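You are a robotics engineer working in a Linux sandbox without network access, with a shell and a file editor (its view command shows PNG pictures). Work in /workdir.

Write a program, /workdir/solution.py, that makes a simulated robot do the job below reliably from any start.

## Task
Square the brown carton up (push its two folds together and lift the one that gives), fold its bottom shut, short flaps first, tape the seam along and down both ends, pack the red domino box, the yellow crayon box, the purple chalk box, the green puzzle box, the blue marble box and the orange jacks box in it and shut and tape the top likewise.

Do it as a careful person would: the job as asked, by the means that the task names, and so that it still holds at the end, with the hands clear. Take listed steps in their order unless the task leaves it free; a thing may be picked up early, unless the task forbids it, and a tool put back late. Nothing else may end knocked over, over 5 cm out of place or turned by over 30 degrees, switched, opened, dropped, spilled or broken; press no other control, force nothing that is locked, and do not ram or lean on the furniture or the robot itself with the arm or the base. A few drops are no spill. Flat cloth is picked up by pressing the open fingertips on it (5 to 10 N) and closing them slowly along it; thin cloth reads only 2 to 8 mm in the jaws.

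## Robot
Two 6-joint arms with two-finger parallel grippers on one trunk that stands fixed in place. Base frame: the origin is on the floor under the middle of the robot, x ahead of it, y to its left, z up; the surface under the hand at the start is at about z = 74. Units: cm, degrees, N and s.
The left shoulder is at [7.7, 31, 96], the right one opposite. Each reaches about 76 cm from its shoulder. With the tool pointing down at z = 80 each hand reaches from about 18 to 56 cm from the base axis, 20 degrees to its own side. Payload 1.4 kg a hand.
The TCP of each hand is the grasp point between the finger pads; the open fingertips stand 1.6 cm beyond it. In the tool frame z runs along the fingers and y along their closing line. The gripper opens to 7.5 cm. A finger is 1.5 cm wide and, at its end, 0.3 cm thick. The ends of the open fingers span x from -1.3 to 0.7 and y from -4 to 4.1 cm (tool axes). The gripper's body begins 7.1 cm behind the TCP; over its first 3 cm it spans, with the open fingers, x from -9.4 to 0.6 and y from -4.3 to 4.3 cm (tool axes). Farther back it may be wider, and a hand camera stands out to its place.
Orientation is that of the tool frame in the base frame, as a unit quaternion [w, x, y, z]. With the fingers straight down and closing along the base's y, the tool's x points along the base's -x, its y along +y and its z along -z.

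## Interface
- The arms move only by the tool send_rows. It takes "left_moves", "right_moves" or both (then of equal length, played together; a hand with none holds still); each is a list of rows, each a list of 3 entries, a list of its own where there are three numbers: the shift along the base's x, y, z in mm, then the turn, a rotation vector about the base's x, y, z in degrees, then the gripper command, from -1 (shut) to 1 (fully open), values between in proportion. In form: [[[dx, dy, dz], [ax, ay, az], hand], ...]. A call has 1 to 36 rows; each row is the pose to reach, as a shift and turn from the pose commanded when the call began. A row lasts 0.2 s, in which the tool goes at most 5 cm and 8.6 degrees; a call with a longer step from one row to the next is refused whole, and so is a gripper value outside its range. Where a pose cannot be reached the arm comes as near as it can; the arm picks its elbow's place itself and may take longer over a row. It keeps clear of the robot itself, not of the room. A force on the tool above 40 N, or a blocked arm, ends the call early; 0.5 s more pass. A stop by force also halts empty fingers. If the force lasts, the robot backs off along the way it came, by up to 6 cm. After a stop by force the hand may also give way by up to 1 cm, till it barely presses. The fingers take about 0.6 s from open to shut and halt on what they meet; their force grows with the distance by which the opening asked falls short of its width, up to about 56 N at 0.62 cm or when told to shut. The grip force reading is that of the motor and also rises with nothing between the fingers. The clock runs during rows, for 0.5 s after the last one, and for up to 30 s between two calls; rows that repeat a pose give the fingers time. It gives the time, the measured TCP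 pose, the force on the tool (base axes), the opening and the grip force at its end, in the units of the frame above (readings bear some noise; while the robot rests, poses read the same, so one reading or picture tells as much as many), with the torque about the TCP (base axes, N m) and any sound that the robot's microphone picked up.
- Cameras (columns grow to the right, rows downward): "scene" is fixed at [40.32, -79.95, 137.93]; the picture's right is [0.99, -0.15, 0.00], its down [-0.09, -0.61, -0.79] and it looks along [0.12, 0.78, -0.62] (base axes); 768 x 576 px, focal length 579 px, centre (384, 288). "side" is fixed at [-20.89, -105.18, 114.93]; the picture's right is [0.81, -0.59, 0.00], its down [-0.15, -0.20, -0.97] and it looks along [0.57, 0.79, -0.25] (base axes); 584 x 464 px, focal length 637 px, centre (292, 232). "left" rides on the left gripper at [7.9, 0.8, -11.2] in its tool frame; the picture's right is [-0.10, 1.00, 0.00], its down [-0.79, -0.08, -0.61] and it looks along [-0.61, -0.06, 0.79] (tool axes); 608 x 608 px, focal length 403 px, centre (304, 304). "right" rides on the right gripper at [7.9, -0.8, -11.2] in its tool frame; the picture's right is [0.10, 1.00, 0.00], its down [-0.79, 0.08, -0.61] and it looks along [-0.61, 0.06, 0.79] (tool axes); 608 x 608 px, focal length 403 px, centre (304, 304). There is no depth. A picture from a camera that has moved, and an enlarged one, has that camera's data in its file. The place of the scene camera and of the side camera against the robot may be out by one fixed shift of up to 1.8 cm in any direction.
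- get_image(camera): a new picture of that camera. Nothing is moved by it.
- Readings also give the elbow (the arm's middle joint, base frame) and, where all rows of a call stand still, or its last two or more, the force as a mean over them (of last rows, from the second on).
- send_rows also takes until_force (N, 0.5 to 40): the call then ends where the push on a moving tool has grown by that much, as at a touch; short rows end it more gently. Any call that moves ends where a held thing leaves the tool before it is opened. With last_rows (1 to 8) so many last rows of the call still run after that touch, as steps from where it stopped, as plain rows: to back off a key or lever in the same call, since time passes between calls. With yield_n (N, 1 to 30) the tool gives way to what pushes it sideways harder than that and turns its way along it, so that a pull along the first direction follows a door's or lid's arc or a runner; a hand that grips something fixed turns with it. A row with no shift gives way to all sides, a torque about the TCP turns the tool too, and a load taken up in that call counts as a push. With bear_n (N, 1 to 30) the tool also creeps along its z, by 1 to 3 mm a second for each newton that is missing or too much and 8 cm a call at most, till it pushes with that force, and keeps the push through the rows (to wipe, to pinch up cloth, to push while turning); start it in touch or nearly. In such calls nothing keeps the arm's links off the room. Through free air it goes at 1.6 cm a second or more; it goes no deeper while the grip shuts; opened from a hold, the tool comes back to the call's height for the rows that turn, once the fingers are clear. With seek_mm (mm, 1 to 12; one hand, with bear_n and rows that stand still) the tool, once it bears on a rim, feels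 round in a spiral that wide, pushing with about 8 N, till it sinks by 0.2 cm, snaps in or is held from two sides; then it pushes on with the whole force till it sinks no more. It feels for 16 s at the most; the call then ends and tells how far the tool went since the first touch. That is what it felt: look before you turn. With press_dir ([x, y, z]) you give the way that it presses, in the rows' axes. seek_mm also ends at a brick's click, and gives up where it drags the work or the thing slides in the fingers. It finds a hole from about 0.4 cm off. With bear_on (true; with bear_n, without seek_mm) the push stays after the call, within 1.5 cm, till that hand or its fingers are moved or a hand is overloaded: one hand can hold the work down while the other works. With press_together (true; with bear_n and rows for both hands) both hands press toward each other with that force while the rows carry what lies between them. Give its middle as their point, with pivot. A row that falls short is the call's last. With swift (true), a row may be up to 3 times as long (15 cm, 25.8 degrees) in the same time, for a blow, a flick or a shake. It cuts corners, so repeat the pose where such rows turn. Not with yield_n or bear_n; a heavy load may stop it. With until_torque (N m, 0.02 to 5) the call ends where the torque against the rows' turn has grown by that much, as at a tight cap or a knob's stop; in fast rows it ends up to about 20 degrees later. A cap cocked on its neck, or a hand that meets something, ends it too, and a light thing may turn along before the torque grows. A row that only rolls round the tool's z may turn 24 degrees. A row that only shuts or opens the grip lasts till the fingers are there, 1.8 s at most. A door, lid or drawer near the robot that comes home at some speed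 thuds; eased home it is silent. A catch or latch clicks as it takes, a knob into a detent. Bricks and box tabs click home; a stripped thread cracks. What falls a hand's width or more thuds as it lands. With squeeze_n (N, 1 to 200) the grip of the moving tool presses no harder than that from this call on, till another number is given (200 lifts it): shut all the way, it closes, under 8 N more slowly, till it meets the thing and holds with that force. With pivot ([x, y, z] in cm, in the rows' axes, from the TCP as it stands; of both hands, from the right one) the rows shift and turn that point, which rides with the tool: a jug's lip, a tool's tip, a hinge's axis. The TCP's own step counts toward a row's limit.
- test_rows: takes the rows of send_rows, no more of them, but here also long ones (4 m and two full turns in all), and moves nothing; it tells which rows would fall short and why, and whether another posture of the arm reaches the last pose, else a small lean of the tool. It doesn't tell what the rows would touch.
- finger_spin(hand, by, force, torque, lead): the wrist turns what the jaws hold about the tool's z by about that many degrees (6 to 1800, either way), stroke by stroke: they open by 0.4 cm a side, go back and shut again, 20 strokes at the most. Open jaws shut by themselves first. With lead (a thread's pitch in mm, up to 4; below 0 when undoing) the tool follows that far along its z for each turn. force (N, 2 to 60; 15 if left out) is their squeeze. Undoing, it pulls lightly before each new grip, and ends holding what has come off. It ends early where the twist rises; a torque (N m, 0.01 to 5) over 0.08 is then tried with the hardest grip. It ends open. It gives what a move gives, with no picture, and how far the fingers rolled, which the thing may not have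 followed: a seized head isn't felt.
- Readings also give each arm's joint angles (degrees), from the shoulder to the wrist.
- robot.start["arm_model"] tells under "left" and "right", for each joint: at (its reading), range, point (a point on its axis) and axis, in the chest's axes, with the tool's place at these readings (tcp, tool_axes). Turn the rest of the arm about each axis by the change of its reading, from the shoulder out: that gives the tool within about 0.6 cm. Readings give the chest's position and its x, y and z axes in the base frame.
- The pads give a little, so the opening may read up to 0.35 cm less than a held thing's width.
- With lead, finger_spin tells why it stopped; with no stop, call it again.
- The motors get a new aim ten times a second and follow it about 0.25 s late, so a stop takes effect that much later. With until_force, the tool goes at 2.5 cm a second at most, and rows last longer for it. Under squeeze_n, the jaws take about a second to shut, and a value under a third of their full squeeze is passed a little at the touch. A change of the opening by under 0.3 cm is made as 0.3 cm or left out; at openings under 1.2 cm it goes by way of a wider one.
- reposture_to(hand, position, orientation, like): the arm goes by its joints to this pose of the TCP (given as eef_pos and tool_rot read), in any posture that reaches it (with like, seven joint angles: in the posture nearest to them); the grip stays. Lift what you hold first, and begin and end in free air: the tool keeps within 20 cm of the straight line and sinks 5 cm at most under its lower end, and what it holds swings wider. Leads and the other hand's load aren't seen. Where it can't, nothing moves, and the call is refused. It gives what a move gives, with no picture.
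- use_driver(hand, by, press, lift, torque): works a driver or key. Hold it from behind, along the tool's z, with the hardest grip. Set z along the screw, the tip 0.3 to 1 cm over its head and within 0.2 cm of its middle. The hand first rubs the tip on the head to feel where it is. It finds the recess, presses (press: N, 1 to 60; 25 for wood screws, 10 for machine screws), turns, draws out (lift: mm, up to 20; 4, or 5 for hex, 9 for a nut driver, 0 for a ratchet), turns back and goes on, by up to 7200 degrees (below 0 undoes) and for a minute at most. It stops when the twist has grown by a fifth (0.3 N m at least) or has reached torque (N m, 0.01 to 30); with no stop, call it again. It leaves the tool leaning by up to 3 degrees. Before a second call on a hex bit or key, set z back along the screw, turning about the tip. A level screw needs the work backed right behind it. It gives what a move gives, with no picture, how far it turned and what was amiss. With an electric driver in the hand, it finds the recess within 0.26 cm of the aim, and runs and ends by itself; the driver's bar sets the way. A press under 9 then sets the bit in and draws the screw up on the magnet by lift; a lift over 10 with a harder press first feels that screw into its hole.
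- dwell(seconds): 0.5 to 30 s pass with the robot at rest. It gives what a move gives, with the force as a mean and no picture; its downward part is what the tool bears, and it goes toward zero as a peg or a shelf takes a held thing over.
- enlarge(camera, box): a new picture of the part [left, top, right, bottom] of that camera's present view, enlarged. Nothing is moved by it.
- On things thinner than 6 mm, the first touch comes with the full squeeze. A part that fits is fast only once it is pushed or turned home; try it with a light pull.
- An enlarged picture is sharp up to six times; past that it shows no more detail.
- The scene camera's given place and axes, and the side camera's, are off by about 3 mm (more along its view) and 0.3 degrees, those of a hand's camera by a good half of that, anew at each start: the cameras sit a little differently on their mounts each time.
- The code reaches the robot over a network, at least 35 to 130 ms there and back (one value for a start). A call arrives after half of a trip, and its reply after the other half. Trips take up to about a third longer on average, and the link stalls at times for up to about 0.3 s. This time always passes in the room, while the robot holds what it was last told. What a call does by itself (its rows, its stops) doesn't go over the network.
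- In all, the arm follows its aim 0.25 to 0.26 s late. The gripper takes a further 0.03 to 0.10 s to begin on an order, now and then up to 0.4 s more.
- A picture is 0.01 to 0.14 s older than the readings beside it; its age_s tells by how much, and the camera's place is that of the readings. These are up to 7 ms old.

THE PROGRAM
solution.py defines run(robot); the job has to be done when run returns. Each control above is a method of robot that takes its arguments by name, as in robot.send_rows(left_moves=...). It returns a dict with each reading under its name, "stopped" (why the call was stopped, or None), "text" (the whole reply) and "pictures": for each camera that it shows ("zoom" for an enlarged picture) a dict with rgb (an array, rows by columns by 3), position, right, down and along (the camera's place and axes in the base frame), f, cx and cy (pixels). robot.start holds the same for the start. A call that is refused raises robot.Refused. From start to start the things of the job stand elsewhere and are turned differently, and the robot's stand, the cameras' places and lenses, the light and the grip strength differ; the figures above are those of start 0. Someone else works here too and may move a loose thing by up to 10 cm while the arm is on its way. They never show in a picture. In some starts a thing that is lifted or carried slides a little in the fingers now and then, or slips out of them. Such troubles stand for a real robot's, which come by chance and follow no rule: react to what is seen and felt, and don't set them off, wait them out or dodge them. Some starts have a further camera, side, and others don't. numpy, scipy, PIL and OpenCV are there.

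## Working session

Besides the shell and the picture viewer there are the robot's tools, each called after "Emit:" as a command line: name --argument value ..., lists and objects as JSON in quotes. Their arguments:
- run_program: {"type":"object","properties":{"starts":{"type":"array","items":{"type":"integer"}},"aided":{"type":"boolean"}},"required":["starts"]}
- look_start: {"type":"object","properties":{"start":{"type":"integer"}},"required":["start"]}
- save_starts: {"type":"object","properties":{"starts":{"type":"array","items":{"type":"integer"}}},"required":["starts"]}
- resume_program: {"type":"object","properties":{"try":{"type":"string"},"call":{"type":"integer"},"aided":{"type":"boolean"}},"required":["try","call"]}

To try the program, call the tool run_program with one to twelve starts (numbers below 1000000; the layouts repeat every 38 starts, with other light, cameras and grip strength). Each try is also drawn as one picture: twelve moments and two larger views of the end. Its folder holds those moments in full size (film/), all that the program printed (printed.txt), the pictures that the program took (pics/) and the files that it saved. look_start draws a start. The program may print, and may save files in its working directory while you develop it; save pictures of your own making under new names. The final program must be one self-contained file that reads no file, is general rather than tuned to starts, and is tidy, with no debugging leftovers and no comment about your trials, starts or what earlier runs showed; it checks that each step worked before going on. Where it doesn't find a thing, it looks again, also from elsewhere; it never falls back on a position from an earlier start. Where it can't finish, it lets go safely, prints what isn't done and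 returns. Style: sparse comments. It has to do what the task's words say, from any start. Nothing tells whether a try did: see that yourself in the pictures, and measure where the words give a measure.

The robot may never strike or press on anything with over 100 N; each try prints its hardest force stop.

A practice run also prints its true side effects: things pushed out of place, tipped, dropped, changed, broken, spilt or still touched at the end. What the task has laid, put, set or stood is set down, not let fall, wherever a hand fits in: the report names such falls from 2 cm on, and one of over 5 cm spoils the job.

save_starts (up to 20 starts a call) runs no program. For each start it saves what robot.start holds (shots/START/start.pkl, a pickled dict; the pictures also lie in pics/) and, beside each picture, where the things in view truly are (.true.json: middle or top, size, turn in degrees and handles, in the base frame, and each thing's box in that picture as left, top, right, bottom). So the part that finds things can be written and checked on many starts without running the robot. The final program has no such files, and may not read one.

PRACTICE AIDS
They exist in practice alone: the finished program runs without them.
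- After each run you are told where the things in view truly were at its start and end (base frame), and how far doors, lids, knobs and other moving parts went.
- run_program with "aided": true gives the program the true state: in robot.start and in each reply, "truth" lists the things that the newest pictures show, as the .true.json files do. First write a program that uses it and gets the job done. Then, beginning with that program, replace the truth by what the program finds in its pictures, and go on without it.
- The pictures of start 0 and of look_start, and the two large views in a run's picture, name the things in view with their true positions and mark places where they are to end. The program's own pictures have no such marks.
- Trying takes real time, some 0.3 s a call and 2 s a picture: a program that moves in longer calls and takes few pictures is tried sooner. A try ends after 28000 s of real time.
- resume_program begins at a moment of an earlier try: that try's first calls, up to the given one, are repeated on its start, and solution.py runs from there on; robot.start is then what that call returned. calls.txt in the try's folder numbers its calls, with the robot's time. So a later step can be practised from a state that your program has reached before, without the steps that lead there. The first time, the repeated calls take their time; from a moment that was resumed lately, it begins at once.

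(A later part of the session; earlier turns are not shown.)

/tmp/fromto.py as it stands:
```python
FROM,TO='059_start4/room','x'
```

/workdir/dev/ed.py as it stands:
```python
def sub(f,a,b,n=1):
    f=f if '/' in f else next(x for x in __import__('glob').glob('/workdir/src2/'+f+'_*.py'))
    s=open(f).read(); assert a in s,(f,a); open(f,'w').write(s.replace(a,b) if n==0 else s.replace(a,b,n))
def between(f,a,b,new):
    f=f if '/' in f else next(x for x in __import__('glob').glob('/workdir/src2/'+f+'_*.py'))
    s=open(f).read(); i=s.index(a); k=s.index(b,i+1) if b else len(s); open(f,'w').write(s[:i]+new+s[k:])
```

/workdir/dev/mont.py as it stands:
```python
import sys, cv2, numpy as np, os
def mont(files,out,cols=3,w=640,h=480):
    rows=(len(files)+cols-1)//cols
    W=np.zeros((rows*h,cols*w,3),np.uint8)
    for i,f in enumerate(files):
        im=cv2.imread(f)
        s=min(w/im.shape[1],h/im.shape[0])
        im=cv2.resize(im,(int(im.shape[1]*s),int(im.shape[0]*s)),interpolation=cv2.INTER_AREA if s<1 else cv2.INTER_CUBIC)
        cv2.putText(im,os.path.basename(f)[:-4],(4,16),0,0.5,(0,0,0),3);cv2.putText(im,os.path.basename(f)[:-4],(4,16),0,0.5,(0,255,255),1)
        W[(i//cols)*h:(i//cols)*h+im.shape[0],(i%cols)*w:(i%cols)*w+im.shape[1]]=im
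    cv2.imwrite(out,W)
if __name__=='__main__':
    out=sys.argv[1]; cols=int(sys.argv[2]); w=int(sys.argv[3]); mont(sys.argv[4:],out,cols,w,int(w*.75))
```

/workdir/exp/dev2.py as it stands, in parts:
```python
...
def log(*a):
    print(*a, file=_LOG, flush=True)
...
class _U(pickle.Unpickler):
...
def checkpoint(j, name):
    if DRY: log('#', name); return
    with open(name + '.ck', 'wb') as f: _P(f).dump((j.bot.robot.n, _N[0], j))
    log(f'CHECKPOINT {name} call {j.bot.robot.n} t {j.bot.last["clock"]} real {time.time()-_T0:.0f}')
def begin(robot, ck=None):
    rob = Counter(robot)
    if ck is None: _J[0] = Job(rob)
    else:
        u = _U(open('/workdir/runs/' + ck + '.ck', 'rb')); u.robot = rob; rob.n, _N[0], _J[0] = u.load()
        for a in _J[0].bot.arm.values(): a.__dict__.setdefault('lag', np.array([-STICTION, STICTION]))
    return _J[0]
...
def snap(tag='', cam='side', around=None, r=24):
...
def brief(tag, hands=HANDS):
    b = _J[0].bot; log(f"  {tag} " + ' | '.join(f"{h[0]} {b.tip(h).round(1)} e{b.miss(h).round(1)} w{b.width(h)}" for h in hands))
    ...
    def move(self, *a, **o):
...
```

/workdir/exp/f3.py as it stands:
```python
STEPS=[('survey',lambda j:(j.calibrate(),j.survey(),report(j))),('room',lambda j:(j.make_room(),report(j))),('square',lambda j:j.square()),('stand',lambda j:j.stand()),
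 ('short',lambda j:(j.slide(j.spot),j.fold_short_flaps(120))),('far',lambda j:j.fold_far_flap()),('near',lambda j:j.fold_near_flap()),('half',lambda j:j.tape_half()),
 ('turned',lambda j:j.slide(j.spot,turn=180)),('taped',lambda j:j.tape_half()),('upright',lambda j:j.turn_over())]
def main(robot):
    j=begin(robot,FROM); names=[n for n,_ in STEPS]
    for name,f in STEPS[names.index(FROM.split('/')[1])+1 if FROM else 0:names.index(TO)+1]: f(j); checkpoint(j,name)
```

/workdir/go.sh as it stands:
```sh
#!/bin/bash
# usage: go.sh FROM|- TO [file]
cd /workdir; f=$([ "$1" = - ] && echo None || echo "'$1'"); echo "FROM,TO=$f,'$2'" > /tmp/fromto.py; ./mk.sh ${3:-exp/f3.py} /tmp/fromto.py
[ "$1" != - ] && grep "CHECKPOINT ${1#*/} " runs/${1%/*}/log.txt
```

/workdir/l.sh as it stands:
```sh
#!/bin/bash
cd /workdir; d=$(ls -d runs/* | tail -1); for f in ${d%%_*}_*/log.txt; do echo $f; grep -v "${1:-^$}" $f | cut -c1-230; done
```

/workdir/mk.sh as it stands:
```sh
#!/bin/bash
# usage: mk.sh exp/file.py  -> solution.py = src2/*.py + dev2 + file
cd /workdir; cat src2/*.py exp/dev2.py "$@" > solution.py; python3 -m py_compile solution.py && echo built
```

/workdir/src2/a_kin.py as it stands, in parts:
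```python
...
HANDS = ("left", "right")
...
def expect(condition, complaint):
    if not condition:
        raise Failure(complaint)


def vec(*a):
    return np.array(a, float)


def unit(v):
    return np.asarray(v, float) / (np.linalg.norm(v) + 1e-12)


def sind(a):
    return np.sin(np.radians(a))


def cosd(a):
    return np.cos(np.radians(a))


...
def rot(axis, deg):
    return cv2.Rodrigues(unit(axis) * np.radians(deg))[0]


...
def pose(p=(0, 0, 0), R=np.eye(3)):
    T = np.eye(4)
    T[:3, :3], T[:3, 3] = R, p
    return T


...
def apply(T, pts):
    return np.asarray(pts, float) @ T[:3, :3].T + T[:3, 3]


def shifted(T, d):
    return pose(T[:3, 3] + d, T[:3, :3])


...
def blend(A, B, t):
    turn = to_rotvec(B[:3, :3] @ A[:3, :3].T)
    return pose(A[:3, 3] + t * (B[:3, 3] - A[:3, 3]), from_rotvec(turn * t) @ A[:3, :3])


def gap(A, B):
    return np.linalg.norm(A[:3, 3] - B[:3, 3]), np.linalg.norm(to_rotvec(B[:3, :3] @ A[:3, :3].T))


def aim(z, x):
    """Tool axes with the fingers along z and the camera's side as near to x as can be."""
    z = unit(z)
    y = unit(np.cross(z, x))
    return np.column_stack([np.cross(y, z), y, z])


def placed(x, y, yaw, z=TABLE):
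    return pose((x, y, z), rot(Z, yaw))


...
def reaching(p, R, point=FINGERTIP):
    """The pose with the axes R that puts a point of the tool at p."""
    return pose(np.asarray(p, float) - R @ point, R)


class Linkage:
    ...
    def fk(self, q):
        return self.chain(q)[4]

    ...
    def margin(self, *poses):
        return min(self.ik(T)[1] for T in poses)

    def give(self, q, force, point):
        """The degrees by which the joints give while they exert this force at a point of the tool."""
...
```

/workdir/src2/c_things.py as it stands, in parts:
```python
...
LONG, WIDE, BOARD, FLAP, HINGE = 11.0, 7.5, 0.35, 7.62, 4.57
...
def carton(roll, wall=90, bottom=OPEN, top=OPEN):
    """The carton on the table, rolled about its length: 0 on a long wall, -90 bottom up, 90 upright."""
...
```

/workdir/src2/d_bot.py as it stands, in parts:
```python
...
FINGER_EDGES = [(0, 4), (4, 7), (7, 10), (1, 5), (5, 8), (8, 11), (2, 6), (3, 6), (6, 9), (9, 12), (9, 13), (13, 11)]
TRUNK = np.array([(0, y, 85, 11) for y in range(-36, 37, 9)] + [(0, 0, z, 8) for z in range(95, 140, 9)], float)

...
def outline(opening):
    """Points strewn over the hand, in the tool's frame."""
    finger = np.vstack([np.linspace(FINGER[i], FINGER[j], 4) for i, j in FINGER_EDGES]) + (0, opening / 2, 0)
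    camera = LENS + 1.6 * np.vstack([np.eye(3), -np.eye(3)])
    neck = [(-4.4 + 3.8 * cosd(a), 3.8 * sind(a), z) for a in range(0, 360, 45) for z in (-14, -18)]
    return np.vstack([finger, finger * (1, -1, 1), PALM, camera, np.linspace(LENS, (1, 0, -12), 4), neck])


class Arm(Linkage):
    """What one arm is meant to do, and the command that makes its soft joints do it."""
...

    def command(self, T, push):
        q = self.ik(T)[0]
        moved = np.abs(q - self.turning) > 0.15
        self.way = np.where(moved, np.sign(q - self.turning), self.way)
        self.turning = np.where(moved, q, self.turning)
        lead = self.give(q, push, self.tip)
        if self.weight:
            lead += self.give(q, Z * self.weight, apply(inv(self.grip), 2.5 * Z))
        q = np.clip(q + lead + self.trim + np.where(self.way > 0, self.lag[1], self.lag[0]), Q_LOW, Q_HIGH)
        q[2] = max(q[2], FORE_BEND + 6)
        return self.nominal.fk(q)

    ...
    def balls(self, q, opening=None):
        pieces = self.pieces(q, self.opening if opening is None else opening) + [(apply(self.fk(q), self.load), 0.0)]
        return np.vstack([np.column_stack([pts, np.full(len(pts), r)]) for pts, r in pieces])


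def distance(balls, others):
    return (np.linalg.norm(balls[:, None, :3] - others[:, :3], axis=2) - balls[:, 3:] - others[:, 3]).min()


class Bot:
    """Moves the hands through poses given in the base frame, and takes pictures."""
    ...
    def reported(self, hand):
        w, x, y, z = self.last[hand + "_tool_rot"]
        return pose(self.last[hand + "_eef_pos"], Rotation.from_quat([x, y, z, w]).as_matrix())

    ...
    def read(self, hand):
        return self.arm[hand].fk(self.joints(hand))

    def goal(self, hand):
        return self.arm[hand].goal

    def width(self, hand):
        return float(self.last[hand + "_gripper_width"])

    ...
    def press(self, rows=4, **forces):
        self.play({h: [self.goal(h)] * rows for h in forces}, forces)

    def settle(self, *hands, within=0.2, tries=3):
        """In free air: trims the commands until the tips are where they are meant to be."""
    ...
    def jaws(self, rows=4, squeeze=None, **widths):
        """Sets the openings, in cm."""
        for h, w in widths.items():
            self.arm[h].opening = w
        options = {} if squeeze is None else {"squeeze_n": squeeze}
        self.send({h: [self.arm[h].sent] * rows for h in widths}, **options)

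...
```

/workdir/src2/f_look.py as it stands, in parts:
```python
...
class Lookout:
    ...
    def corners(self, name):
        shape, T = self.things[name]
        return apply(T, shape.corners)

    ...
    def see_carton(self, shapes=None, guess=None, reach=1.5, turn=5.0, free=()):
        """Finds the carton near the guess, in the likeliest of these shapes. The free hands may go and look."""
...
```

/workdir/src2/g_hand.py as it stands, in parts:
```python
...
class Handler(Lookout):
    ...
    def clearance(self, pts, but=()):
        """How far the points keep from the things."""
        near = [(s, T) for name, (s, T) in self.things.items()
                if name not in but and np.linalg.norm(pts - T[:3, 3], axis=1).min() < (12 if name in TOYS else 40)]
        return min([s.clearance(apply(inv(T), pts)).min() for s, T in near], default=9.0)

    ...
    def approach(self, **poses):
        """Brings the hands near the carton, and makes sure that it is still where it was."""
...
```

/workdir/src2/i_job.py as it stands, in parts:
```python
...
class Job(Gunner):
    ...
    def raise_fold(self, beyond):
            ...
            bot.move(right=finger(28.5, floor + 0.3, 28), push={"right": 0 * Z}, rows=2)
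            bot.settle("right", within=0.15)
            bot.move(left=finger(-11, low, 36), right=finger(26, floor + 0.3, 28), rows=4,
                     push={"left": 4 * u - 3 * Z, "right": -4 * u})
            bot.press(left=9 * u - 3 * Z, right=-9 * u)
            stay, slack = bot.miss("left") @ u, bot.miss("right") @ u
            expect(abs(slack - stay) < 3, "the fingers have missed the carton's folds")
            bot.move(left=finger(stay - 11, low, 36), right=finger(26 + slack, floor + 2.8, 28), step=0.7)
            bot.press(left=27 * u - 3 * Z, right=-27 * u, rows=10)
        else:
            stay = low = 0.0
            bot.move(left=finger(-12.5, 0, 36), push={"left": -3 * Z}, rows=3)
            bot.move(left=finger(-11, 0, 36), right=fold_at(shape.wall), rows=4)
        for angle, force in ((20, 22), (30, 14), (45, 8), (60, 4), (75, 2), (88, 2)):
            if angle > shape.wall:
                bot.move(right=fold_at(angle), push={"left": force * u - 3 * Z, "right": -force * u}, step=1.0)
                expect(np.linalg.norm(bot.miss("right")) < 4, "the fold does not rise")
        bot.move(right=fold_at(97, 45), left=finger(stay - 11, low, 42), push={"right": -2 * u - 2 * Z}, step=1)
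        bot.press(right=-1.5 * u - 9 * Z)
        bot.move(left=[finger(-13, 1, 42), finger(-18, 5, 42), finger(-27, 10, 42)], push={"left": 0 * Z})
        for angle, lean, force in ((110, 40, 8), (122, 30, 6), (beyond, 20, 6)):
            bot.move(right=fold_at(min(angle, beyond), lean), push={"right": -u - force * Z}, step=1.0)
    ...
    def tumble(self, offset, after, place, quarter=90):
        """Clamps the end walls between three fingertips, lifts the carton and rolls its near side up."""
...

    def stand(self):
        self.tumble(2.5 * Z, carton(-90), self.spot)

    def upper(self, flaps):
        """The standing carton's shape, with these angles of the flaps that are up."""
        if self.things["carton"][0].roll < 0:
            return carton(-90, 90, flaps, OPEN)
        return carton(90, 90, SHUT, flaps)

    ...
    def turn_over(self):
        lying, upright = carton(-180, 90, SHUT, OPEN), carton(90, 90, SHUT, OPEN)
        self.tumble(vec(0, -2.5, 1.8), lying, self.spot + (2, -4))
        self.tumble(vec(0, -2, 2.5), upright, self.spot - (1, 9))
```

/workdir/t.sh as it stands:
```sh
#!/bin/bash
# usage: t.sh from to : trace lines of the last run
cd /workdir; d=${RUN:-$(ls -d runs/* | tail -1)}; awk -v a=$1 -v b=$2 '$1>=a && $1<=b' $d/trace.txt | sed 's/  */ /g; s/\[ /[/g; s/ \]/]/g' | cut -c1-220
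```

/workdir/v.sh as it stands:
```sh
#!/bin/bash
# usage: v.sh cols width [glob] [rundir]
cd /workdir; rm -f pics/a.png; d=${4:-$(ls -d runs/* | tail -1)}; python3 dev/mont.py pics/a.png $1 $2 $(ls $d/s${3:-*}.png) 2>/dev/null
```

```bash
cd /workdir; RUN=runs/059_start0 ./t.sh 170 178; RUN=runs/054_start8 ./t.sh 166 170; cat exp/sq.py | grep -n -i "push\|press\|bear" | cut -c1-200; grep -h "blocked" runs/*/calls.txt | cut -c1-260 | tail; tail -3 runs/060_start4/calls.txt | cut -c1-400
```

```text
170 square:1636>raise_fold:1665 l [43.8 -5.1 73.9] e[-0.3 0.8 0.1] r2 w0.0 p[-0. -9. -3.] r [42.7 -42.6 74.2] e[-0.4 0.3 -0.3] r1 w0.0 p[0. 9. -0.]
171 square:1636>raise_fold:1668 l [43.9 -5.1 74.] e[-0.2 0.1 0.2] r1 w0.0 p[-0. -9. -3.] r [42.7 -42.4 76.6] e[-0.4 0.2 -0.4] r1 w0.0 p[0. 9. -0.]
172 square:1636>raise_fold:1669 l [44. -5.6 74.3] e[-0.2 -0.5 0.5] r1 w0.0 p[-1. -27. -3.] r [42.7 -41.6 77.2] e[-0.4 0.9 0.2] r2 w0.0 p[1. 27. -0.]
173 square:1636>raise_fold:1676 l [43.9 -5.5 74.2] e[-0.2 -0.3 0.4] r1 w0.0 p[-1. -22. -3.] r [42.8 -41.3 78.7] e[-0.3 1.2 0.3] r1 w0.0 p[1. 22. -0.]
174 square:1636>raise_fold:1676 l [43.9 -5.2 74.1] e[-0.2 -0.1 0.3] r1 w0.0 p[-0. -14. -3.] r [42.9 -40.8 80.4] e[-0.3 1. 0.] r1 w0.0 p[0. 14. -0.]
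175 square:1636>raise_fold:1676 l [43.9 -5.1 74.] e[-0.2 0.1 0.2] r1 w0.0 p[-0. -8. -3.] r [43. -38.8 83.6] e[-0.3 0.6 0.1] r1 w0.0 p[0. 8. -0.]
176 square:1636>raise_fold:1676 l [44. -4.9 73.9] e[-0.2 0.2 0.2] r1 w0.0 p[-0. -4. -3.] r [43. -36.4 85.9] e[-0.3 -0.1 0.] r0 w0.0 p[0. 4. -0.]
177 square:1636>raise_fold:1676 l [44. -4.8 73.9] e[-0.2 0.3 0.1] r1 w0.0 p[-0. -2. -3.] r [43.1 -32.8 87.8] e[-0.3 -0.2 0.4] r0 w0.0 p[0. 2. -0.]
178 square:1636>raise_fold:1676 l [44. -4.8 73.9] e[-0.2 0.3 0.1] r1 w0.0 p[-0. -2. -3.] r [43.2 -29.2 88.7] e[-0.3 0.1 0.8] r2 w0.0 p[0. 2. -0.]
166 square:1636>raise_fold:1665 l [42.9 -4.9 73.9] e[-0. 0.7 0.1] r2 w0.02 p[-0. -9. -3.] r [42.8 -42.4 74.5] e[-0. 0.2 -0.] r1 w0.0 p[0. 9. -0.]
167 square:1636>raise_fold:1668 l [43. -4.9 74.] e[0.1 0. 0.2] r1 w0.02 p[-0. -9. -3.] r [42.6 -42.3 76.9] e[-0.2 0.1 -0.2] r1 w0.0 p[0. 9. -0.]
168 square:1636>raise_fold:1669 l [43.2 -5.6 74.3] e[0.3 -0.6 0.5] r2 w0.0 p[-0. -27. -3.] r [42.7 -41.5 77.5] e[-0.1 0.9 0.4] r1 w0.0 p[0. 27. -0.]
169 square:1636>raise_fold:1676 l [43.4 -5.5 74.3] e[0.4 -0.6 0.5] r2 w0.0 p[-0. -22. -3.] r [42.9 -41.3 79.1] e[0. 1.1 0.7] r1 w0.0 p[0. 22. -0.]
170 square:1636>raise_fold:1676 l [43.4 -5.3 74.2] e[0.4 -0.4 0.4] r2 w0.0 p[-0. -14. -3.] r [42.9 -40.8 81.] e[0.1 0.8 0.5] r1 w0.0 p[0. 14. -0.]
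9:    b.move(left=L(-12.5,0),right=R(28.5,0),push={'left':-3*Z,'right':-3*Z},rows=3)
11:    b.move(right=R(28.5,z0+.3),push={'right':0*Z},rows=2); b.settle('right',within=.15)
12:    b.move(left=L(-11,zl),right=R(26,z0+.3),push={'left':-3*Z+4*u,'right':-4*u},rows=4)
13:    b.press(left=-3*Z+9*u,right=-9*u)
16:    b.press(left=-3*Z+27*u,right=-27*u,rows=10); out=[wall_angle(peek(b))]
19:        b.move(right=A(th),push={'left':-3*Z+ff*u,'right':-ff*u},step=1.0); out.append(wall_angle(peek(b)))
20:    b.move(right=A(97,45),left=L(-11+dl,zl,42),push={'right':-2*u-2*Z},step=1); brief(b,'97'); out.append(wall_angle(peek(b)))
21:    b.press(right=-1.5*u-9*Z); brief(b,'down'); out.append(wall_angle(peek(b)))
22:    b.move(left=[L(-13,1,42),L(-18,5,42),L(-27,10,42)],push={'left':0*Z}); out.append(wall_angle(peek(b)))
24:        b.move(right=A(th,ln),push={'right':-u-f*Z},step=1.0); out.append(wall_angle(peek(b)))
26:    b.move(right=[A(t,25) for t in (125,110,95)],push={'right':-2*Z},step=1.5)
27:    b.move(right=[shifted(A(80,25),2*u+Z),shifted(A(80,25),5*u+5*Z)],push={'right':0*Z})
41:    b.move(**both(c,u),push={'left':F*u,'right':-F*u},rows=5)
47:    b.move(**both(vec(*c2[:2],up),u2,out=out),push={'left':F*u2,'right':-F*u2},step=1); tubelog(b,'carry')
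49:    b.move(**both(c2,u2,out=2),push={'left':0*u,'right':0*u},rows=6); b.move(**both(c2+Z*3,u2,out=6)); tubelog(b,'free')
71:        b.move(**{h:F(h,a)[0] for h in HANDS},push={h:f*F(h,a)[1] for h in HANDS},step=1)
75:    b.move(**{h:[F(h,a)[0] for a in (90,60)] for h in HANDS},push={h:0*Z for h in HANDS},step=1.5)
90:    b.move(**both(51,.8),push=each(-2.5*Z),turn=3); st(51)
92:    b.move(left=S('left',51,.8),opening={'left':2},push={'left':0*Z,'right':-5*Z},rows=3)
94:    b.press(left=-6*Z,right=0*Z); b.jaws(right=2); b.move(right=S('right',51,.8,back=10),step=1.5); st('r out')
95:    b.move(left=E(74),push={'left':-7*Z},turn=2.5); st(76); brief(b,'76')
98:    b.move(right=P(73,.3),step=1); b.press(right=-13*Z-1.5*v,left=0*Z); st('r on')
100:    b.move(right=P(90,.3),push={'right':-17*Z},step=.5); b.move(left=shifted(E(74,5),9*Z)); st('pinned'); brief(b,'pin')
109:        b.move(left=N(a),push={'left':F,'right':-19*Z-v*(F@v)},step=1,rows=3); drift=b.miss('right')@v-pin
111:    b.arm['left'].tip=FINGERTIP; b.press(left=-24*Z,right=-3*Z); brief(b,'both')
112:    b.move(right=shifted(b.goal('right'),5*Z+3*u),push={'right':0*Z},step=1); b.arm['right'].tip=FINGERTIP; brief(b,'held')
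203 343.1 s get_image
204 344.6 s send_rows
205 344.8 s enlarge
```

```bash
cd /workdir; cat > exp/x1.py <<'E'
def main(robot):
    j=begin(robot,FROM); b=j.bot; u=unit(b.arm['left'].push*(1,1,0)); g={h:b.goal(h) for h in HANDS}
    def lead(): return ' '.join(f"{h[0]}{gap(b.arm[h].sent,b.reported(h))[0]:.1f}/{gap(b.arm[h].sent,b.reported(h))[1]:.0f}" for h in HANDS)
    def ramp(tag,steps):
        out=[]
        try:
            b.move(**g,push={'left':9*u-3*Z,'right':-9*u},rows=4)
            for F,r in steps:
                t=b.last['clock']; b.press(rows=r,left=F*u-3*Z,right=-F*u); out.append(f"{F}:{lead()} {b.last['clock']-t:.1f}s")
        except Failure as e: out.append(f'STOP at {F},{r}: '+b.last['text'][:200].replace('\n','|'))
        log(tag,' ; '.join(out[-4:]))
    ramp('hold20',[(20,4),(20,12),(21,1),(22,1),(23,1),(24,1),(25,1),(26,1),(27,1),(29,1),(31,1),(33,1)])
    ramp('fast',[(27,3),(27,2),(27,4),(27,10)])
    ramp('slow',[(30,30)])
    ramp('one',[(18,3),(27,1),(27,1),(27,1),(27,3)])
E
./go.sh 060_start4/pre x exp/x1.py
```

```text
built
CHECKPOINT pre call 199 t 340.7 real 206
```

Emit:
resume_program --try "060_start4" --call 199 --aided false

```text
start 4: the program ran to its end; ended at 372 s after 19 calls; force stops 0; side effects: post carton back is still touched; picture: runs/061_start4/film.png
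truly, at the start (base frame, cm): brown carton middle [45.7, -23.6, 74.2], turned -68.0 degrees; red domino box middle [50.9, -1.4, 75.7], turned 10.0 degrees; brown carton inside top [42.0, -25.0, 81.8], turned -68.0 degrees; yellow crayon box middle [57.6, 18.8, 75.1], turned -171.0 degrees; purple chalk box middle [33.6, -0.4, 75.3], turned 127.0 degrees; green puzzle box middle [45.2, 10.8, 75.8], turned 75.0 degrees; blue marble box middle [34.8, 20.5, 75.8], turned 56.0 degrees; orange jacks box middle [66.2, 1.5, 75.5], turned 79.0 degrees; brown carton left bottom flap middle [37.0, -23.3, 74.8], turned to 0.0 degrees (shut 90.0, open 0.0); brown carton front bottom flap middle [37.9, -26.7, 74.2], turned to 0.0 degrees (shut 90.0, open 0.0); brown carton left wall middle [44.4, -20.3, 74.8], turned to 2.0 degrees (shut 90.0, open 0.0); pink gift tray middle [45.0, 57.8, 76.5], turned -90.0 degrees; brown carton back bottom flap middle [43.5, -40.6, 75.1], turned to 0.0 degrees (shut 90.0, open 0.0); brown carton back wall middle [51.3, -37.5, 75.1], turned to 178.0 degrees (shut 90.0, open 0.0); brown carton left top flap middle [51.8, -17.3, 74.8], turned to 0.0 degrees (shut 90.0, open 0.0); brown carton front top flap middle [53.5, -20.5, 74.2], turned to 0.0 degrees (shut 90.0, open 0.0)
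truly, at the end (base frame, cm): brown carton middle [42.8, -11.5, 74.6], turned -91.0 degrees; red domino box middle [60.6, 10.2, 75.7], turned 20.0 degrees; brown carton inside top [38.8, -11.7, 82.2], turned -91.0 degrees; yellow crayon box middle [57.6, 18.8, 75.1], turned -171.0 degrees; purple chalk box middle [31.3, 7.7, 75.3], turned 160.0 degrees; green puzzle box middle [45.2, 10.8, 75.8], turned 75.0 degrees; blue marble box middle [34.8, 20.5, 75.8], turned 56.0 degrees; orange jacks box middle [66.2, 1.5, 75.5], turned 79.0 degrees; brown carton back wall middle [42.6, -26.5, 74.9], turned to 178.0 degrees (shut 90.0, open 0.0); brown carton back top flap middle [51.0, -26.6, 74.9], turned to 0.1 degrees (shut 90.0, open 0.0); brown carton left wall middle [42.8, -8.0, 75.3], turned to 2.0 degrees (shut 90.0, open 0.0); brown carton right bottom flap middle [34.6, -29.9, 74.2], turned to 0.0 degrees (shut 90.0, open 0.0); brown carton front top flap middle [51.2, -11.6, 74.6], turned to 0.0 degrees (shut 90.0, open 0.0); brown carton back bottom flap middle [34.3, -26.4, 74.9], turned to 0.1 degrees (shut 90.0, open 0.0); brown carton front bottom flap middle [34.4, -11.4, 74.6], turned to 0.0 degrees (shut 90.0, open 0.0); brown carton left top flap middle [50.8, -8.1, 75.3], turned to 0.0 degrees (shut 90.0, open 0.0)
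truly, parts that move: brown carton left bottom flap turns from 90 (shut) to 0 (open) degrees: 0 at the start, 0 to 0.4 on the way, 0.4 at the end; brown carton front bottom flap turns from 90 (shut) to 0 (open) degrees: 0 at the start, 0 to 0 on the way, 0 at the end; brown carton left wall turns from 90 (shut) to 0 (open) degrees: 2 at the start, 2 to 12.7 on the way, 2 at the end; brown carton back bottom flap turns from 90 (shut) to 0 (open) degrees: 0 at the start, 0 to 0.1 on the way, 0.1 at the end; brown carton back wall turns from 90 (shut) to 0 (open) degrees: 178 at the start, 167.3 to 178 on the way, 178 at the end; brown carton left top flap turns from 90 (shut) to 0 (open) degrees: 0 at the start, 0 to 0 on the way, 0 at the end; brown carton front top flap turns from 90 (shut) to 0 (open) degrees: 0 at the start, 0 to 0.1 on the way, 0 at the end; brown carton right bottom flap turns from 90 (shut) to 0 (open) degrees: -0 at the start, -0 to -0 on the way, 0 at the end
```

```bash
cd /workdir; grep -v '!!' runs/061*/log.txt | cut -c1-420
```

```text
hold20 20:l9.2/19 r8.2/17 3.0s ; 21:l9.7/20 r8.6/17 0.8s ; 22:l10.2/21 r9.0/18 0.8s ; STOP at 23,1: clock: 349.5|left_eef_pos: [44.14, -6.15, 76.8]|left_tool_rot: [0.035, -0.005, 0.939, -0.342]|left_contact_force: [-0.4, 1.8, 2.2]|left_wrist_torque: [0.06, -0.06, -0.01]|left_gripper_width: 0.0|left_
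fast 27:l0.8/2 r1.6/4 1.2s ; 27:l0.3/1 r1.3/3 1.0s ; 27:l0.3/1 r1.3/2 1.5s ; 27:l0.3/1 r1.2/2 2.6s
slow 30:l0.5/1 r1.3/3 6.6s
one 27:l0.7/2 r1.1/2 1.1s ; 27:l0.4/1 r1.0/2 0.9s ; 27:l0.4/1 r1.0/2 0.8s ; 27:l0.4/1 r1.0/2 1.2s
```

```bash
cd /workdir; cat > /tmp/r.py <<'E'
exec(open('/workdir/dev/V.py').read())
sl=carton(0); arm=Arm('left')
def frames(T,shape,place,n=7):
    far=shape.corners[:,1].max(); out=[]
    start=T@pose((0,far,0)); end=placed(*place,-90)@pose((0,-(WIDE+BOARD),0))
    for t in np.linspace(0,1,n):
        out.append(shifted(blend(start,end,t*t),1.5*min(1,3*t,3-3*t)*Z)@pose(R=rot(X,-90*t))@pose((0,-far,0)))
    return out
for xc in (43,46,49):
  F=frames(placed(xc+1,-13,-90),sl,(xc,-13)); res=[]
  for u,lean,deep,cam in product((0,-2,-4),(30,40,50,60,70),(3,4,5),(1,-1)):
    R=aim(Y*cosd(lean)+X*sind(lean),cam*(Y*sind(lean)-X*cosd(lean)))
    G=reaching((u,-12.19+deep,15.52),R,vec(-.3,0,1.2))
    pts=apply(G,outline(2.5)); cl=sl.clearance(pts).min()
    Ws=[f@G for f in F]; Ws=[shifted(Ws[0],-(deep+2)*X)]+Ws+[shifted(Ws[-1],(deep+1.5)*Z)]
    ik=[arm.ik(W) for W in Ws]; m=min(x[1] for x in ik)
    tr=min(distance(arm.balls(q)[:70],TRUNK) for q,_ in ik)
    if m>-8 and cl>.3: res.append((round(m,1),u,lean,deep,cam,round(cl,1),round(tr,1),[round(x[1]) for x in ik]))
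  print(xc,*sorted(res,key=lambda r:-r[0])[:9],sep='\n  ')
E
python3 /tmp/r.py
```

```text
43
  (np.float64(-7.8), 0, 60, 3, 1, np.float64(0.4), np.float64(-2.4), [-8, -4, 29, 51, 60, 42, 20, 10, 0])
46
49
```

```bash
cd /workdir; cat >> /tmp/r.py <<'E'
F=frames(placed(44,-13,-90),sl,(43,-13))
for u,lean,deep,cam in ((0,60,3,1),(0,60,3,-1),(-2,50,4,-1),(-3,65,3,-1),(-5,65,3,-1)):
    R=aim(Y*cosd(lean)+X*sind(lean),cam*(Y*sind(lean)-X*cosd(lean)))
    G=reaching((u,-12.19+deep,15.52),R,vec(-.3,0,1.2)); pts=apply(G,outline(2.5)); c=sl.clearance(pts); print(u,lean,deep,cam,c.min(),outline(2.5)[c.argmin()])
    for f in F[::2]:
        q,m=arm.ik(f@G); B=arm.balls(q); d=np.linalg.norm(B[:,None,:3]-TRUNK[:,:3],axis=2)-B[:,3:]-TRUNK[:,3]; d[np.linalg.norm(B[:,:3]-arm.base,axis=1)<20]=99; i,k=np.unravel_index(d.argmin(),d.shape)
        print('   ',(f@G)[:3,3],q.round(0),round(m),round(d.min(),1),B[i].round(0),TRUNK[k])
E
python3 /tmp/r.py | tail -25
```

```text
0 60 3 1 0.3705771365914128 [ 0.6  0.  -7.1]
    [ 34.47 -11.81  89.52] [ 61.  46. 135. -92.  91. -90.] -4 3.8 [19.  7. 90.  5.] [ 0.  9. 85. 11.]
    [ 42.8  -11.81  99.8 ] [ 48.  20. 115. -30.  75. -67.] 51 12.8 [ 19.  15. 116.   4.] [  0.   0. 113.   8.]
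    [ 49.42 -11.81 102.07] [ 38.  32.  76.  12.  58. -51.] 42 15.0 [ 16.  22. 114.   4.] [  0.   0. 113.   8.]
    [ 50.67 -11.81  95.72] [ 34.  54.  46.  36.  44. -37.] 10 16.8 [ 22.  19. 108.   4.] [ 0. 18. 85. 11.]
0 60 3 -1 -0.17000000000000703 [-4.4  0.  -7.1]
    [ 33.95 -12.11  89.52] [ 47.  47. 133. -90.  77.  90.] -2 9.3 [24. 10. 90.  5.] [ 0.  9. 85. 11.]
    [ 42.35 -12.11 100.06] [ 38.  27. 114. -35.  66. 110.] 8 15.1 [ 17.  21. 120.   4.] [  0.   0. 122.   8.]
    [ 49.16 -12.11 102.52] [ 32.  36.  83.   3.  53. 125.] -7 16.6 [ 18.  22. 113.   4.] [  0.   0. 113.   8.]
    [ 50.67 -12.11  96.24] [ 30.  50.  69.  20.  41. 139.] -21 17.7 [ 22.  21. 110.   4.] [ 0. 18. 85. 11.]
-2 50 4 -1 -0.04468345665789819 [-5.6   3.58 -6.5 ]
    [ 34.81 -10.27  89.52] [ 49.  46. 138. -94.  89.  90.] -6 7.6 [23. 11. 90.  5.] [ 0.  9. 85. 11.]
    [ 43.1  -10.27  99.63] [ 39.  22. 117. -30.  76. 109.] 9 15.0 [ 15.  23. 120.   4.] [  0.   0. 122.   8.]
    [ 49.59 -10.27 101.78] [ 32.  33.  82.  14.  61. 121.] -3 16.5 [ 18.  23. 114.   4.] [  0.   0. 113.   8.]
    [ 50.67 -10.27  95.38] [ 29.  51.  62.  38.  48. 131.] -13 17.7 [ 22.  21. 109.   4.] [ 0. 18. 85. 11.]
-3 65 3 -1 0.19225752861269463 [-4.    4.75 -6.5 ]
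    [34.03 -9.04 89.52] [ 41.  46. 136. -93.  66.  90.] -5 10.1 [22. -2. 90.  2.] [ 0.  0. 85. 11.]
    [ 42.42  -9.04 100.02] [ 33.  27. 117. -39.  56. 109.] 9 16.2 [ 16.  24. 115.   4.] [  0.   0. 113.   8.]
    [ 49.2   -9.04 102.45] [ 28.  35.  89.  -3.  45. 125.] -7 17.5 [ 18.  23. 113.   4.] [  0.   0. 113.   8.]
    [50.67 -9.04 96.16] [ 26.  47.  79.  11.  36. 140.] -22 18.3 [ 22.  22. 110.   4.] [ 0. 18. 85. 11.]
-5 65 3 -1 -0.14660728156143676 [-0.83  4.12 -5.33]
    [34.03 -7.04 89.52] [ 39.  46. 139. -95.  64.  90.] -7 10.0 [22. -0. 90.  2.] [ 0.  0. 85. 11.]
    [ 42.42  -7.04 100.02] [ 31.  25. 120. -39.  54. 108.] 10 16.6 [ 15.  24. 115.   4.] [  0.   0. 113.   8.]
    [ 49.2   -7.04 102.45] [ 26.  33.  92.  -3.  44. 123.] -5 17.9 [ 18.  24. 114.   4.] [  0.   0. 113.   8.]
    [50.67 -7.04 96.16] [ 24.  46.  81.  12.  34. 137.] -19 18.6 [ 22.  23. 111.   4.] [ 0. 27. 85. 11.]
```

```bash
cd /workdir; cat > /tmp/e.py <<'E'
exec(open('/workdir/dev/ed.py').read())
sub('d','''    def command(self, T, push):
        q = self.ik(T)[0]
''','''    def strength(self, T, push):
        """The share of this push that the arm can give before it counts as blocked."""
        q = self.ik(T)[0]
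        return min(1.0, MOST_LEAD / (gap(self.fk(q + self.give(q, push, self.tip)), self.fk(q))[0] + 1e-6))

    def command(self, T, push):
        q, push = self.ik(T)[0], push * self.strength(T, push)
''')
sub('d','TRUNK = np','MOST_LEAD = 9.2\nTRUNK = np')
sub('i','''            bot.press(left=27 * u - 3 * Z, right=-27 * u, rows=10)
        else:
            stay = low = 0.0
''','''            most = 27 * bot.arm["left"].strength(bot.goal("left"), 27 * u - 3 * Z)
            bot.press(left=most * u - 3 * Z, right=-most * u, rows=8)
        else:
            stay, low, most = 0.0, 0.0, 8.0
''')
sub('i','((20, 22), (30, 14)','((20, most), (30, 14)')
between('i','    def stand(self):','    def upper(','''    def set_on_end(self, after, place):
        """Pinches the upper long flap of the lying carton, and rolls the carton onto its far end."""
        bot, arm, (before, T) = self.bot, self.bot.arm["left"], self.things["carton"]
        far, near = before.corners[:, 1].max(), before.corners[:, 1].min()
        pivots = T @ pose(far * Y), placed(*place, -90) @ pose(-(WIDE + BOARD) * Y)
        frames = [shifted(blend(*pivots, t * t), min(1.5, 9 * t, 9 - 9 * t) * Z) @ pose(R=rot(X, -90 * t)) @ pose(-far * Y)
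                  for t in np.linspace(0, 1, 10)]

        def pinch(x, lean, deep):
            R = aim(Y * cosd(lean) + X * sind(lean), Y * sind(lean) - X * cosd(lean))
            return reaching((x, near + deep, 2 * WIDE + 1.5 * BOARD), R, vec(-0.3, 0, 1.2))

        def merit(G):
            room = before.clearance(apply(G, outline(3.0))).min()
            margins = [arm.margin(frames[0] @ G) + 8, arm.margin(frames[-1] @ shifted(G, -4.5 * Y))]
            return min(*margins, 6, 30 * room - 9) + G[1, 3] - near - abs(G[0, 3]) / 2

        G = max((pinch(*p) for p in product((1, 0, -2, -4), (45, 52, 60, 68), (2.6, 3.2, 4))), key=merit)
        clear = shifted(G, (near - 2.6 - G[1, 3]) * Y - X)
        bot.jaws(left=4.5, rows=2)
        self.approach(left=T @ clear)
        bot.settle("left")
        bot.move(left=T @ G, step=1.2)
        bot.settle("left", tries=1)
        bot.jaws(left=0, squeeze=30, rows=6)
        held = 0.1 < bot.width("left") < 1.2
        if held:
            bot.move(left=[F @ G for F in frames[1:]] + [shifted(frames[-1] @ G, -0.2 * Z)], step=1.2, turn=4)
        bot.jaws(left=3.5)
        bot.move(left=frames[-1 if held else 0] @ clear, step=1.5)
        self.see_carton([after, before], placed(*place, -90), 3, 8, HANDS)
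        expect(self.things["carton"][0] is after, "the carton has not come to stand")

    def stand(self):
        self.set_on_end(carton(-90), self.spot)

''')
sub('i','''        self.tumble(vec(0, -2, 2.5), upright, self.spot - (1, 9))''','''        self.set_on_end(upright, self.spot - (1, 9))''')
E
python3 /tmp/e.py; cat > exp/x1.py <<'E'
def main(robot):
    j=begin(robot,FROM); watch2('set_on_end'); j.stand(); checkpoint(j,'stand')
E
cat >> exp/dev2.py <<'E'
def watch2(fn, r=26, parts=3):
    """after each move made by fn (lists of waypoints in a few parts): log the truth and keep a picture"""
    old = Bot.move
    def move(self, *a, **o):
        if sys._getframe(1).f_code.co_name != fn or DRY: return old(self, *a, **o)
        hands = [h for h in HANDS if h in o]; n = max(len(o[h]) if isinstance(o[h], list) else 1 for h in hands)
        for ix in np.array_split(np.arange(n), min(parts, n)):
            old(self, *a, **{**o, **{h: [o[h][i] for i in ix] for h in hands if isinstance(o[h], list)}})
            snap(f'{fn}{sys._getframe(1).f_lineno}', r=r); brief('    ', hands)
    Bot.move = move
E
./go.sh 059_start0/square x exp/x1.py
```

```text
built
CHECKPOINT square call 189 t 294.4 real 214
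```

Emit:
resume_program --try "059_start0" --call 189 --aided true

```text
start 0: the program ran to its end; ended at 332 s after 22 calls; force stops 0; side effects: none; picture: runs/062_start0/film.png
truly, at the start (base frame, cm): brown carton middle [49.4, -17.4, 74.2], turned -98.0 degrees; red domino box middle [37.5, 9.6, 75.7], turned -49.0 degrees; brown carton inside top [45.4, -16.8, 81.8], turned -98.0 degrees; yellow crayon box middle [51.6, 4.5, 75.1], turned -126.0 degrees; purple chalk box middle [56.7, 30.0, 75.3], turned 27.0 degrees; green puzzle box middle [37.5, 21.0, 75.8], turned -34.0 degrees; blue marble box middle [53.7, 18.2, 75.8], turned -5.0 degrees; orange jacks box middle [64.0, 5.9, 75.5], turned -16.0 degrees; brown carton left bottom flap middle [41.9, -12.7, 74.8], turned to 0.0 degrees (shut 90.0, open 0.0); brown carton front bottom flap middle [41.1, -16.2, 74.2], turned to 0.0 degrees (shut 90.0, open 0.0); brown carton left wall middle [49.9, -13.9, 74.8], turned to 2.0 degrees (shut 90.0, open 0.0); brown carton back bottom flap middle [38.9, -31.0, 75.1], turned to 0.0 degrees (shut 90.0, open 0.0); brown carton right bottom flap middle [38.8, -34.5, 74.4], turned to -0.0 degrees (shut 90.0, open 0.0); brown carton back wall middle [47.2, -32.2, 75.1], turned to 178.0 degrees (shut 90.0, open 0.0); brown carton left top flap middle [57.8, -15.0, 74.8], turned to 0.0 degrees (shut 90.0, open 0.0); pink gift tray middle [50.0, 62.8, 76.5], turned -90.0 degrees
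truly, at the end (base frame, cm): brown carton middle [35.5, -13.2, 86.1], turned -89.0 degrees; red domino box middle [37.5, 9.6, 75.7], turned -49.0 degrees; brown carton inside top [43.1, -13.1, 90.1], turned -89.0 degrees; yellow crayon box middle [42.1, 32.0, 75.1], turned 162.0 degrees; purple chalk box middle [56.7, 30.0, 75.3], turned 27.0 degrees; green puzzle box middle [37.5, 21.0, 75.8], turned -34.0 degrees; blue marble box middle [53.7, 18.1, 75.8], turned -5.0 degrees; orange jacks box middle [64.0, 5.9, 75.5], turned -16.0 degrees; brown carton back bottom flap middle [50.8, -13.2, 94.5], turned to -0.1 degrees (shut 90.0, open 0.0); brown carton left bottom flap middle [43.0, -2.0, 94.1], turned to 0.4 degrees (shut 90.0, open 0.0); brown carton back wall middle [50.8, -13.2, 86.1], turned to 90.6 degrees (shut 90.0, open 0.0); brown carton right bottom flap middle [43.3, -24.4, 94.1], turned to -0.0 degrees (shut 90.0, open 0.0); brown carton front bottom flap middle [35.5, -13.2, 94.5], turned to 0.0 degrees (shut 90.0, open 0.0); brown carton left wall middle [43.0, -2.0, 86.1], turned to 89.4 degrees (shut 90.0, open 0.0); brown carton right wall middle [43.3, -24.4, 86.1], turned to 89.4 degrees (shut 90.0, open 0.0); brown carton back top flap middle [50.8, -13.2, 77.8], turned to 0.4 degrees (shut 90.0, open 0.0)
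truly, parts that move: brown carton left bottom flap turns from 90 (shut) to 0 (open) degrees: 0 at the start, 0 to 0.4 on the way, 0.4 at the end; brown carton front bottom flap turns from 90 (shut) to 0 (open) degrees: 0 at the start, 0 to 0 on the way, 0 at the end; brown carton left wall turns from 90 (shut) to 0 (open) degrees: 2 at the start, 2 to 135 on the way, 89.4 at the end; brown carton back bottom flap turns from 90 (shut) to 0 (open) degrees: 0 at the start, -1.6 to 0 on the way, -0.1 at the end; brown carton right bottom flap turns from 90 (shut) to 0 (open) degrees: -0 at the start, -0 to -0 on the way, -0 at the end; brown carton back wall turns from 90 (shut) to 0 (open) degrees: 178 at the start, 58.6 to 178 on the way, 90.6 at the end; brown carton left top flap turns from 90 (shut) to 0 (open) degrees: 0 at the start, 0 to 0 on the way, -0 at the end; brown carton right wall turns from 90 (shut) to 0 (open) degrees: 2 at the start, 2 to 135 on the way, 89.4 at the end
```

```bash
cd /workdir; ./l.sh; ./v.sh 3 420 '*snap'
```

```text
runs/062_start0/log.txt
  see set_on_end:1760>approach:1337 (44.3,-13.4,-91)->(44.3,-13.4,-91) r0 w91 n218 sh0.97 sc0.36 v1 | [44.3, -13.9, 74.2] yaw -91.0 tilt 0 wall 90.8 
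  TRUE set_on_end1762 [44.3, -13.9, 74.2] yaw -91.0 tilt 0 wall 90.7 
       l [ 35.3 -13.3  89.7] e[0.2 0.1 0.2] w4.47
  TRUE set_on_end1767 [41.9, -13.2, 82.7] yaw -91.0 tilt 42 wall 90.2 
       l [ 45.7 -13.2 100.1] e[-0.2  0.4 -1. ] w0.29
  TRUE set_on_end1767 [39.2, -13.2, 86.8] yaw -90.0 tilt 70 wall 90.2 
       l [ 50.9 -13.1 100.2] e[ 0.1  0.5 -0.6] w0.29
  TRUE set_on_end1767 [35.5, -13.3, 86.2] yaw -90.0 tilt 90 wall 89.5 
       l [ 50.9 -13.   94.9] e[ 0.2  0.2 -0.2] w0.29
  TRUE set_on_end1769 [35.5, -13.2, 86.1] yaw -89.0 tilt 90 wall 89.4 
       l [ 50.8 -12.2 100.5] e[0.1 0.  0.3] w3.5
  see stand:1774>set_on_end:1770 (43.0,-13.0,-90)->(43.1,-12.8,-89) r-90 w90 n321 sh0.88 sc0.29 v1 | [35.5, -13.2, 86.1] yaw -89.0 tilt 90 wall 89.4 
CHECKPOINT stand call 211 t 331.5 real 234
```

View /workdir/pics/a.png

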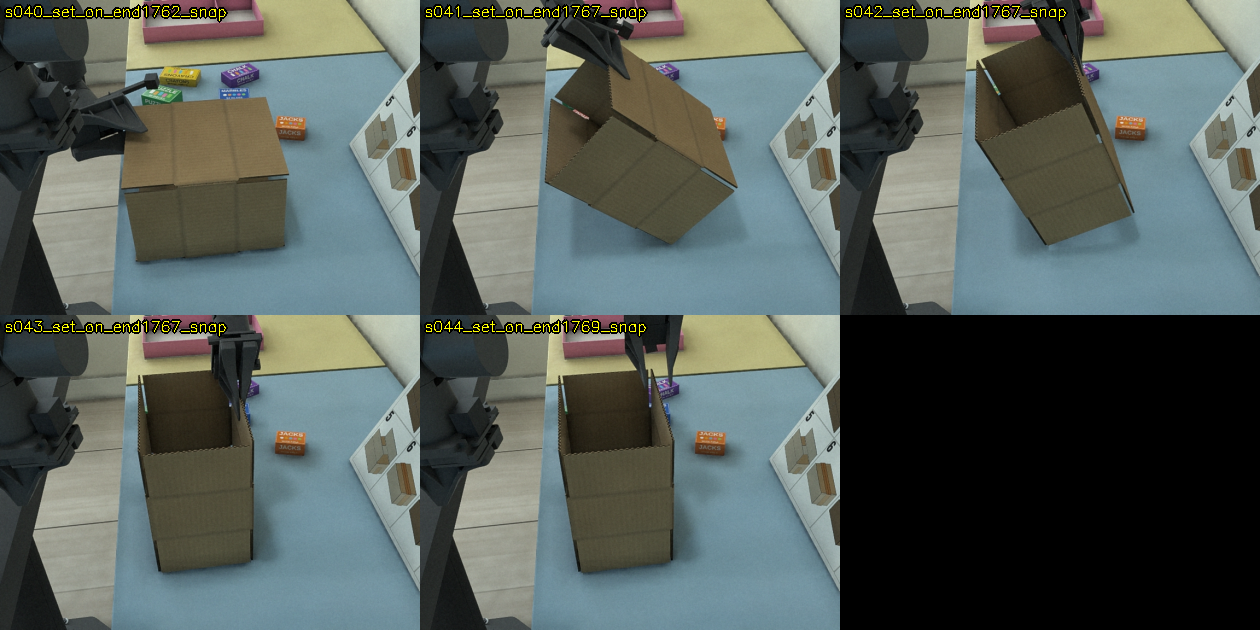

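```bash
cd /workdir; ./go.sh 062_start0/stand upright
```

```text
built
CHECKPOINT stand call 211 t 331.5 real 234
```

Emit:
resume_program --try "062_start0" --call 211 --aided true

```text
start 0: the program ran to its end; ended at 382 s after 39 calls; force stops 0; side effects: post carton back bottom is still touched; picture: runs/063_start0/film.png
truly, at the start (base frame, cm): brown carton middle [49.4, -17.4, 74.2], turned -98.0 degrees; red domino box middle [37.5, 9.6, 75.7], turned -49.0 degrees; brown carton inside top [45.4, -16.8, 81.8], turned -98.0 degrees; yellow crayon box middle [51.6, 4.5, 75.1], turned -126.0 degrees; purple chalk box middle [56.7, 30.0, 75.3], turned 27.0 degrees; green puzzle box middle [37.5, 21.0, 75.8], turned -34.0 degrees; blue marble box middle [53.7, 18.2, 75.8], turned -5.0 degrees; orange jacks box middle [64.0, 5.9, 75.5], turned -16.0 degrees; brown carton left bottom flap middle [41.9, -12.7, 74.8], turned to 0.0 degrees (shut 90.0, open 0.0); brown carton front bottom flap middle [41.1, -16.2, 74.2], turned to 0.0 degrees (shut 90.0, open 0.0); brown carton left wall middle [49.9, -13.9, 74.8], turned to 2.0 degrees (shut 90.0, open 0.0); brown carton back bottom flap middle [38.9, -31.0, 75.1], turned to 0.0 degrees (shut 90.0, open 0.0); brown carton right bottom flap middle [38.8, -34.5, 74.4], turned to -0.0 degrees (shut 90.0, open 0.0); brown carton back wall middle [47.2, -32.2, 75.1], turned to 178.0 degrees (shut 90.0, open 0.0); brown carton left top flap middle [57.8, -15.0, 74.8], turned to 0.0 degrees (shut 90.0, open 0.0); pink gift tray middle [50.0, 62.8, 76.5], turned -90.0 degrees
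truly, at the end (base frame, cm): brown carton middle [35.8, -13.0, 86.2], turned -86.0 degrees; red domino box middle [37.5, 9.6, 75.7], turned -49.0 degrees; brown carton inside top [43.5, -12.5, 90.2], turned -86.0 degrees; yellow crayon box middle [42.1, 32.0, 75.1], turned 162.0 degrees; purple chalk box middle [56.7, 30.0, 75.3], turned 27.0 degrees; green puzzle box middle [37.5, 21.0, 75.8], turned -34.0 degrees; blue marble box middle [53.7, 18.1, 75.8], turned -5.0 degrees; orange jacks box middle [64.0, 5.9, 75.5], turned -16.0 degrees; brown carton right bottom flap middle [44.1, -20.0, 90.5], turned to 88.1 degrees (shut 90.0, open 0.0); brown carton left bottom flap middle [42.9, -5.3, 90.7], turned to 85.9 degrees (shut 90.0, open 0.0); brown carton back bottom flap middle [48.2, -12.5, 93.2], turned to 50.3 degrees (shut 90.0, open 0.0); brown carton back wall middle [51.2, -12.2, 86.2], turned to 91.4 degrees (shut 90.0, open 0.0); brown carton right wall middle [44.3, -23.8, 86.1], turned to 88.6 degrees (shut 90.0, open 0.0); brown carton left wall middle [42.7, -1.5, 86.3], turned to 88.6 degrees (shut 90.0, open 0.0); brown carton front bottom flap middle [35.8, -13.1, 94.6], turned to 0.0 degrees (shut 90.0, open 0.0); brown carton left top flap middle [42.7, -1.5, 78.3], turned to 1.4 degrees (shut 90.0, open 0.0)
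truly, parts that move: brown carton left bottom flap turns from 90 (shut) to 0 (open) degrees: 0 at the start, 0 to 133.5 on the way, 85.9 at the end; brown carton front bottom flap turns from 90 (shut) to 0 (open) degrees: 0 at the start, 0 to 0 on the way, 0 at the end; brown carton left wall turns from 90 (shut) to 0 (open) degrees: 2 at the start, 2 to 91.5 on the way, 88.6 at the end; brown carton back bottom flap turns from 90 (shut) to 0 (open) degrees: 0 at the start, -1.6 to 50.3 on the way, 50.3 at the end; brown carton right bottom flap turns from 90 (shut) to 0 (open) degrees: -0 at the start, -0 to 117.5 on the way, 88.1 at the end; brown carton back wall turns from 90 (shut) to 0 (open) degrees: 178 at the start, 88.5 to 178 on the way, 91.4 at the end; brown carton left top flap turns from 90 (shut) to 0 (open) degrees: 0 at the start, 0 to 1.4 on the way, 1.4 at the end; brown carton back top flap turns from 90 (shut) to 0 (open) degrees: 0.4 at the start, 0.3 to 1.1 on the way, 0.3 at the end
```

```bash
cd /workdir; ./l.sh
```

```text
runs/063_start0/log.txt
  see fold_short_flaps:1799>approach:1337 (43.1,-12.8,-89)->(43.2,-12.8,-90) r-90 w90 n255 sh0.66 sc0.54 v3 | [35.6, -13.3, 86.1] yaw -89.0 tilt 90 wall 89.5 
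  see main:2069>fold_short_flaps:1810 (43.2,-12.8,-90)->(43.3,-12.4,-88) r-90 w90 n534 sh0.60 sc0.25 v3 | [35.7, -12.9, 86.1] yaw -88.0 tilt 90 wall 88.2 lbf=69 rbf=60
CHECKPOINT short call 238 t 361.3 real 51
  !! STOP main:2069>fold_far_flap:1838 stopped in row 12 (right hand): the held thing left the tool; the commanded pose is now the measured one
  !! FAIL main:2069>fold_far_flap:1838 stopped in row 12 (right hand): the held thing left the tool; the commanded pose is now the measured
ABORT Slipped('stopped in row 12 (right hand): the held thing left the tool; the commanded pose is now the measured one') [('main', 2069), ('<lambda>', 2065), ('fold_far_flap', 1838), ('move', 716), ('_played', 2007), ('play', 701
  TRUE abort [35.8, -13.0, 86.2] yaw -86.0 tilt 90 wall 88.6 bbf=50 lbf=86 rbf=88
```

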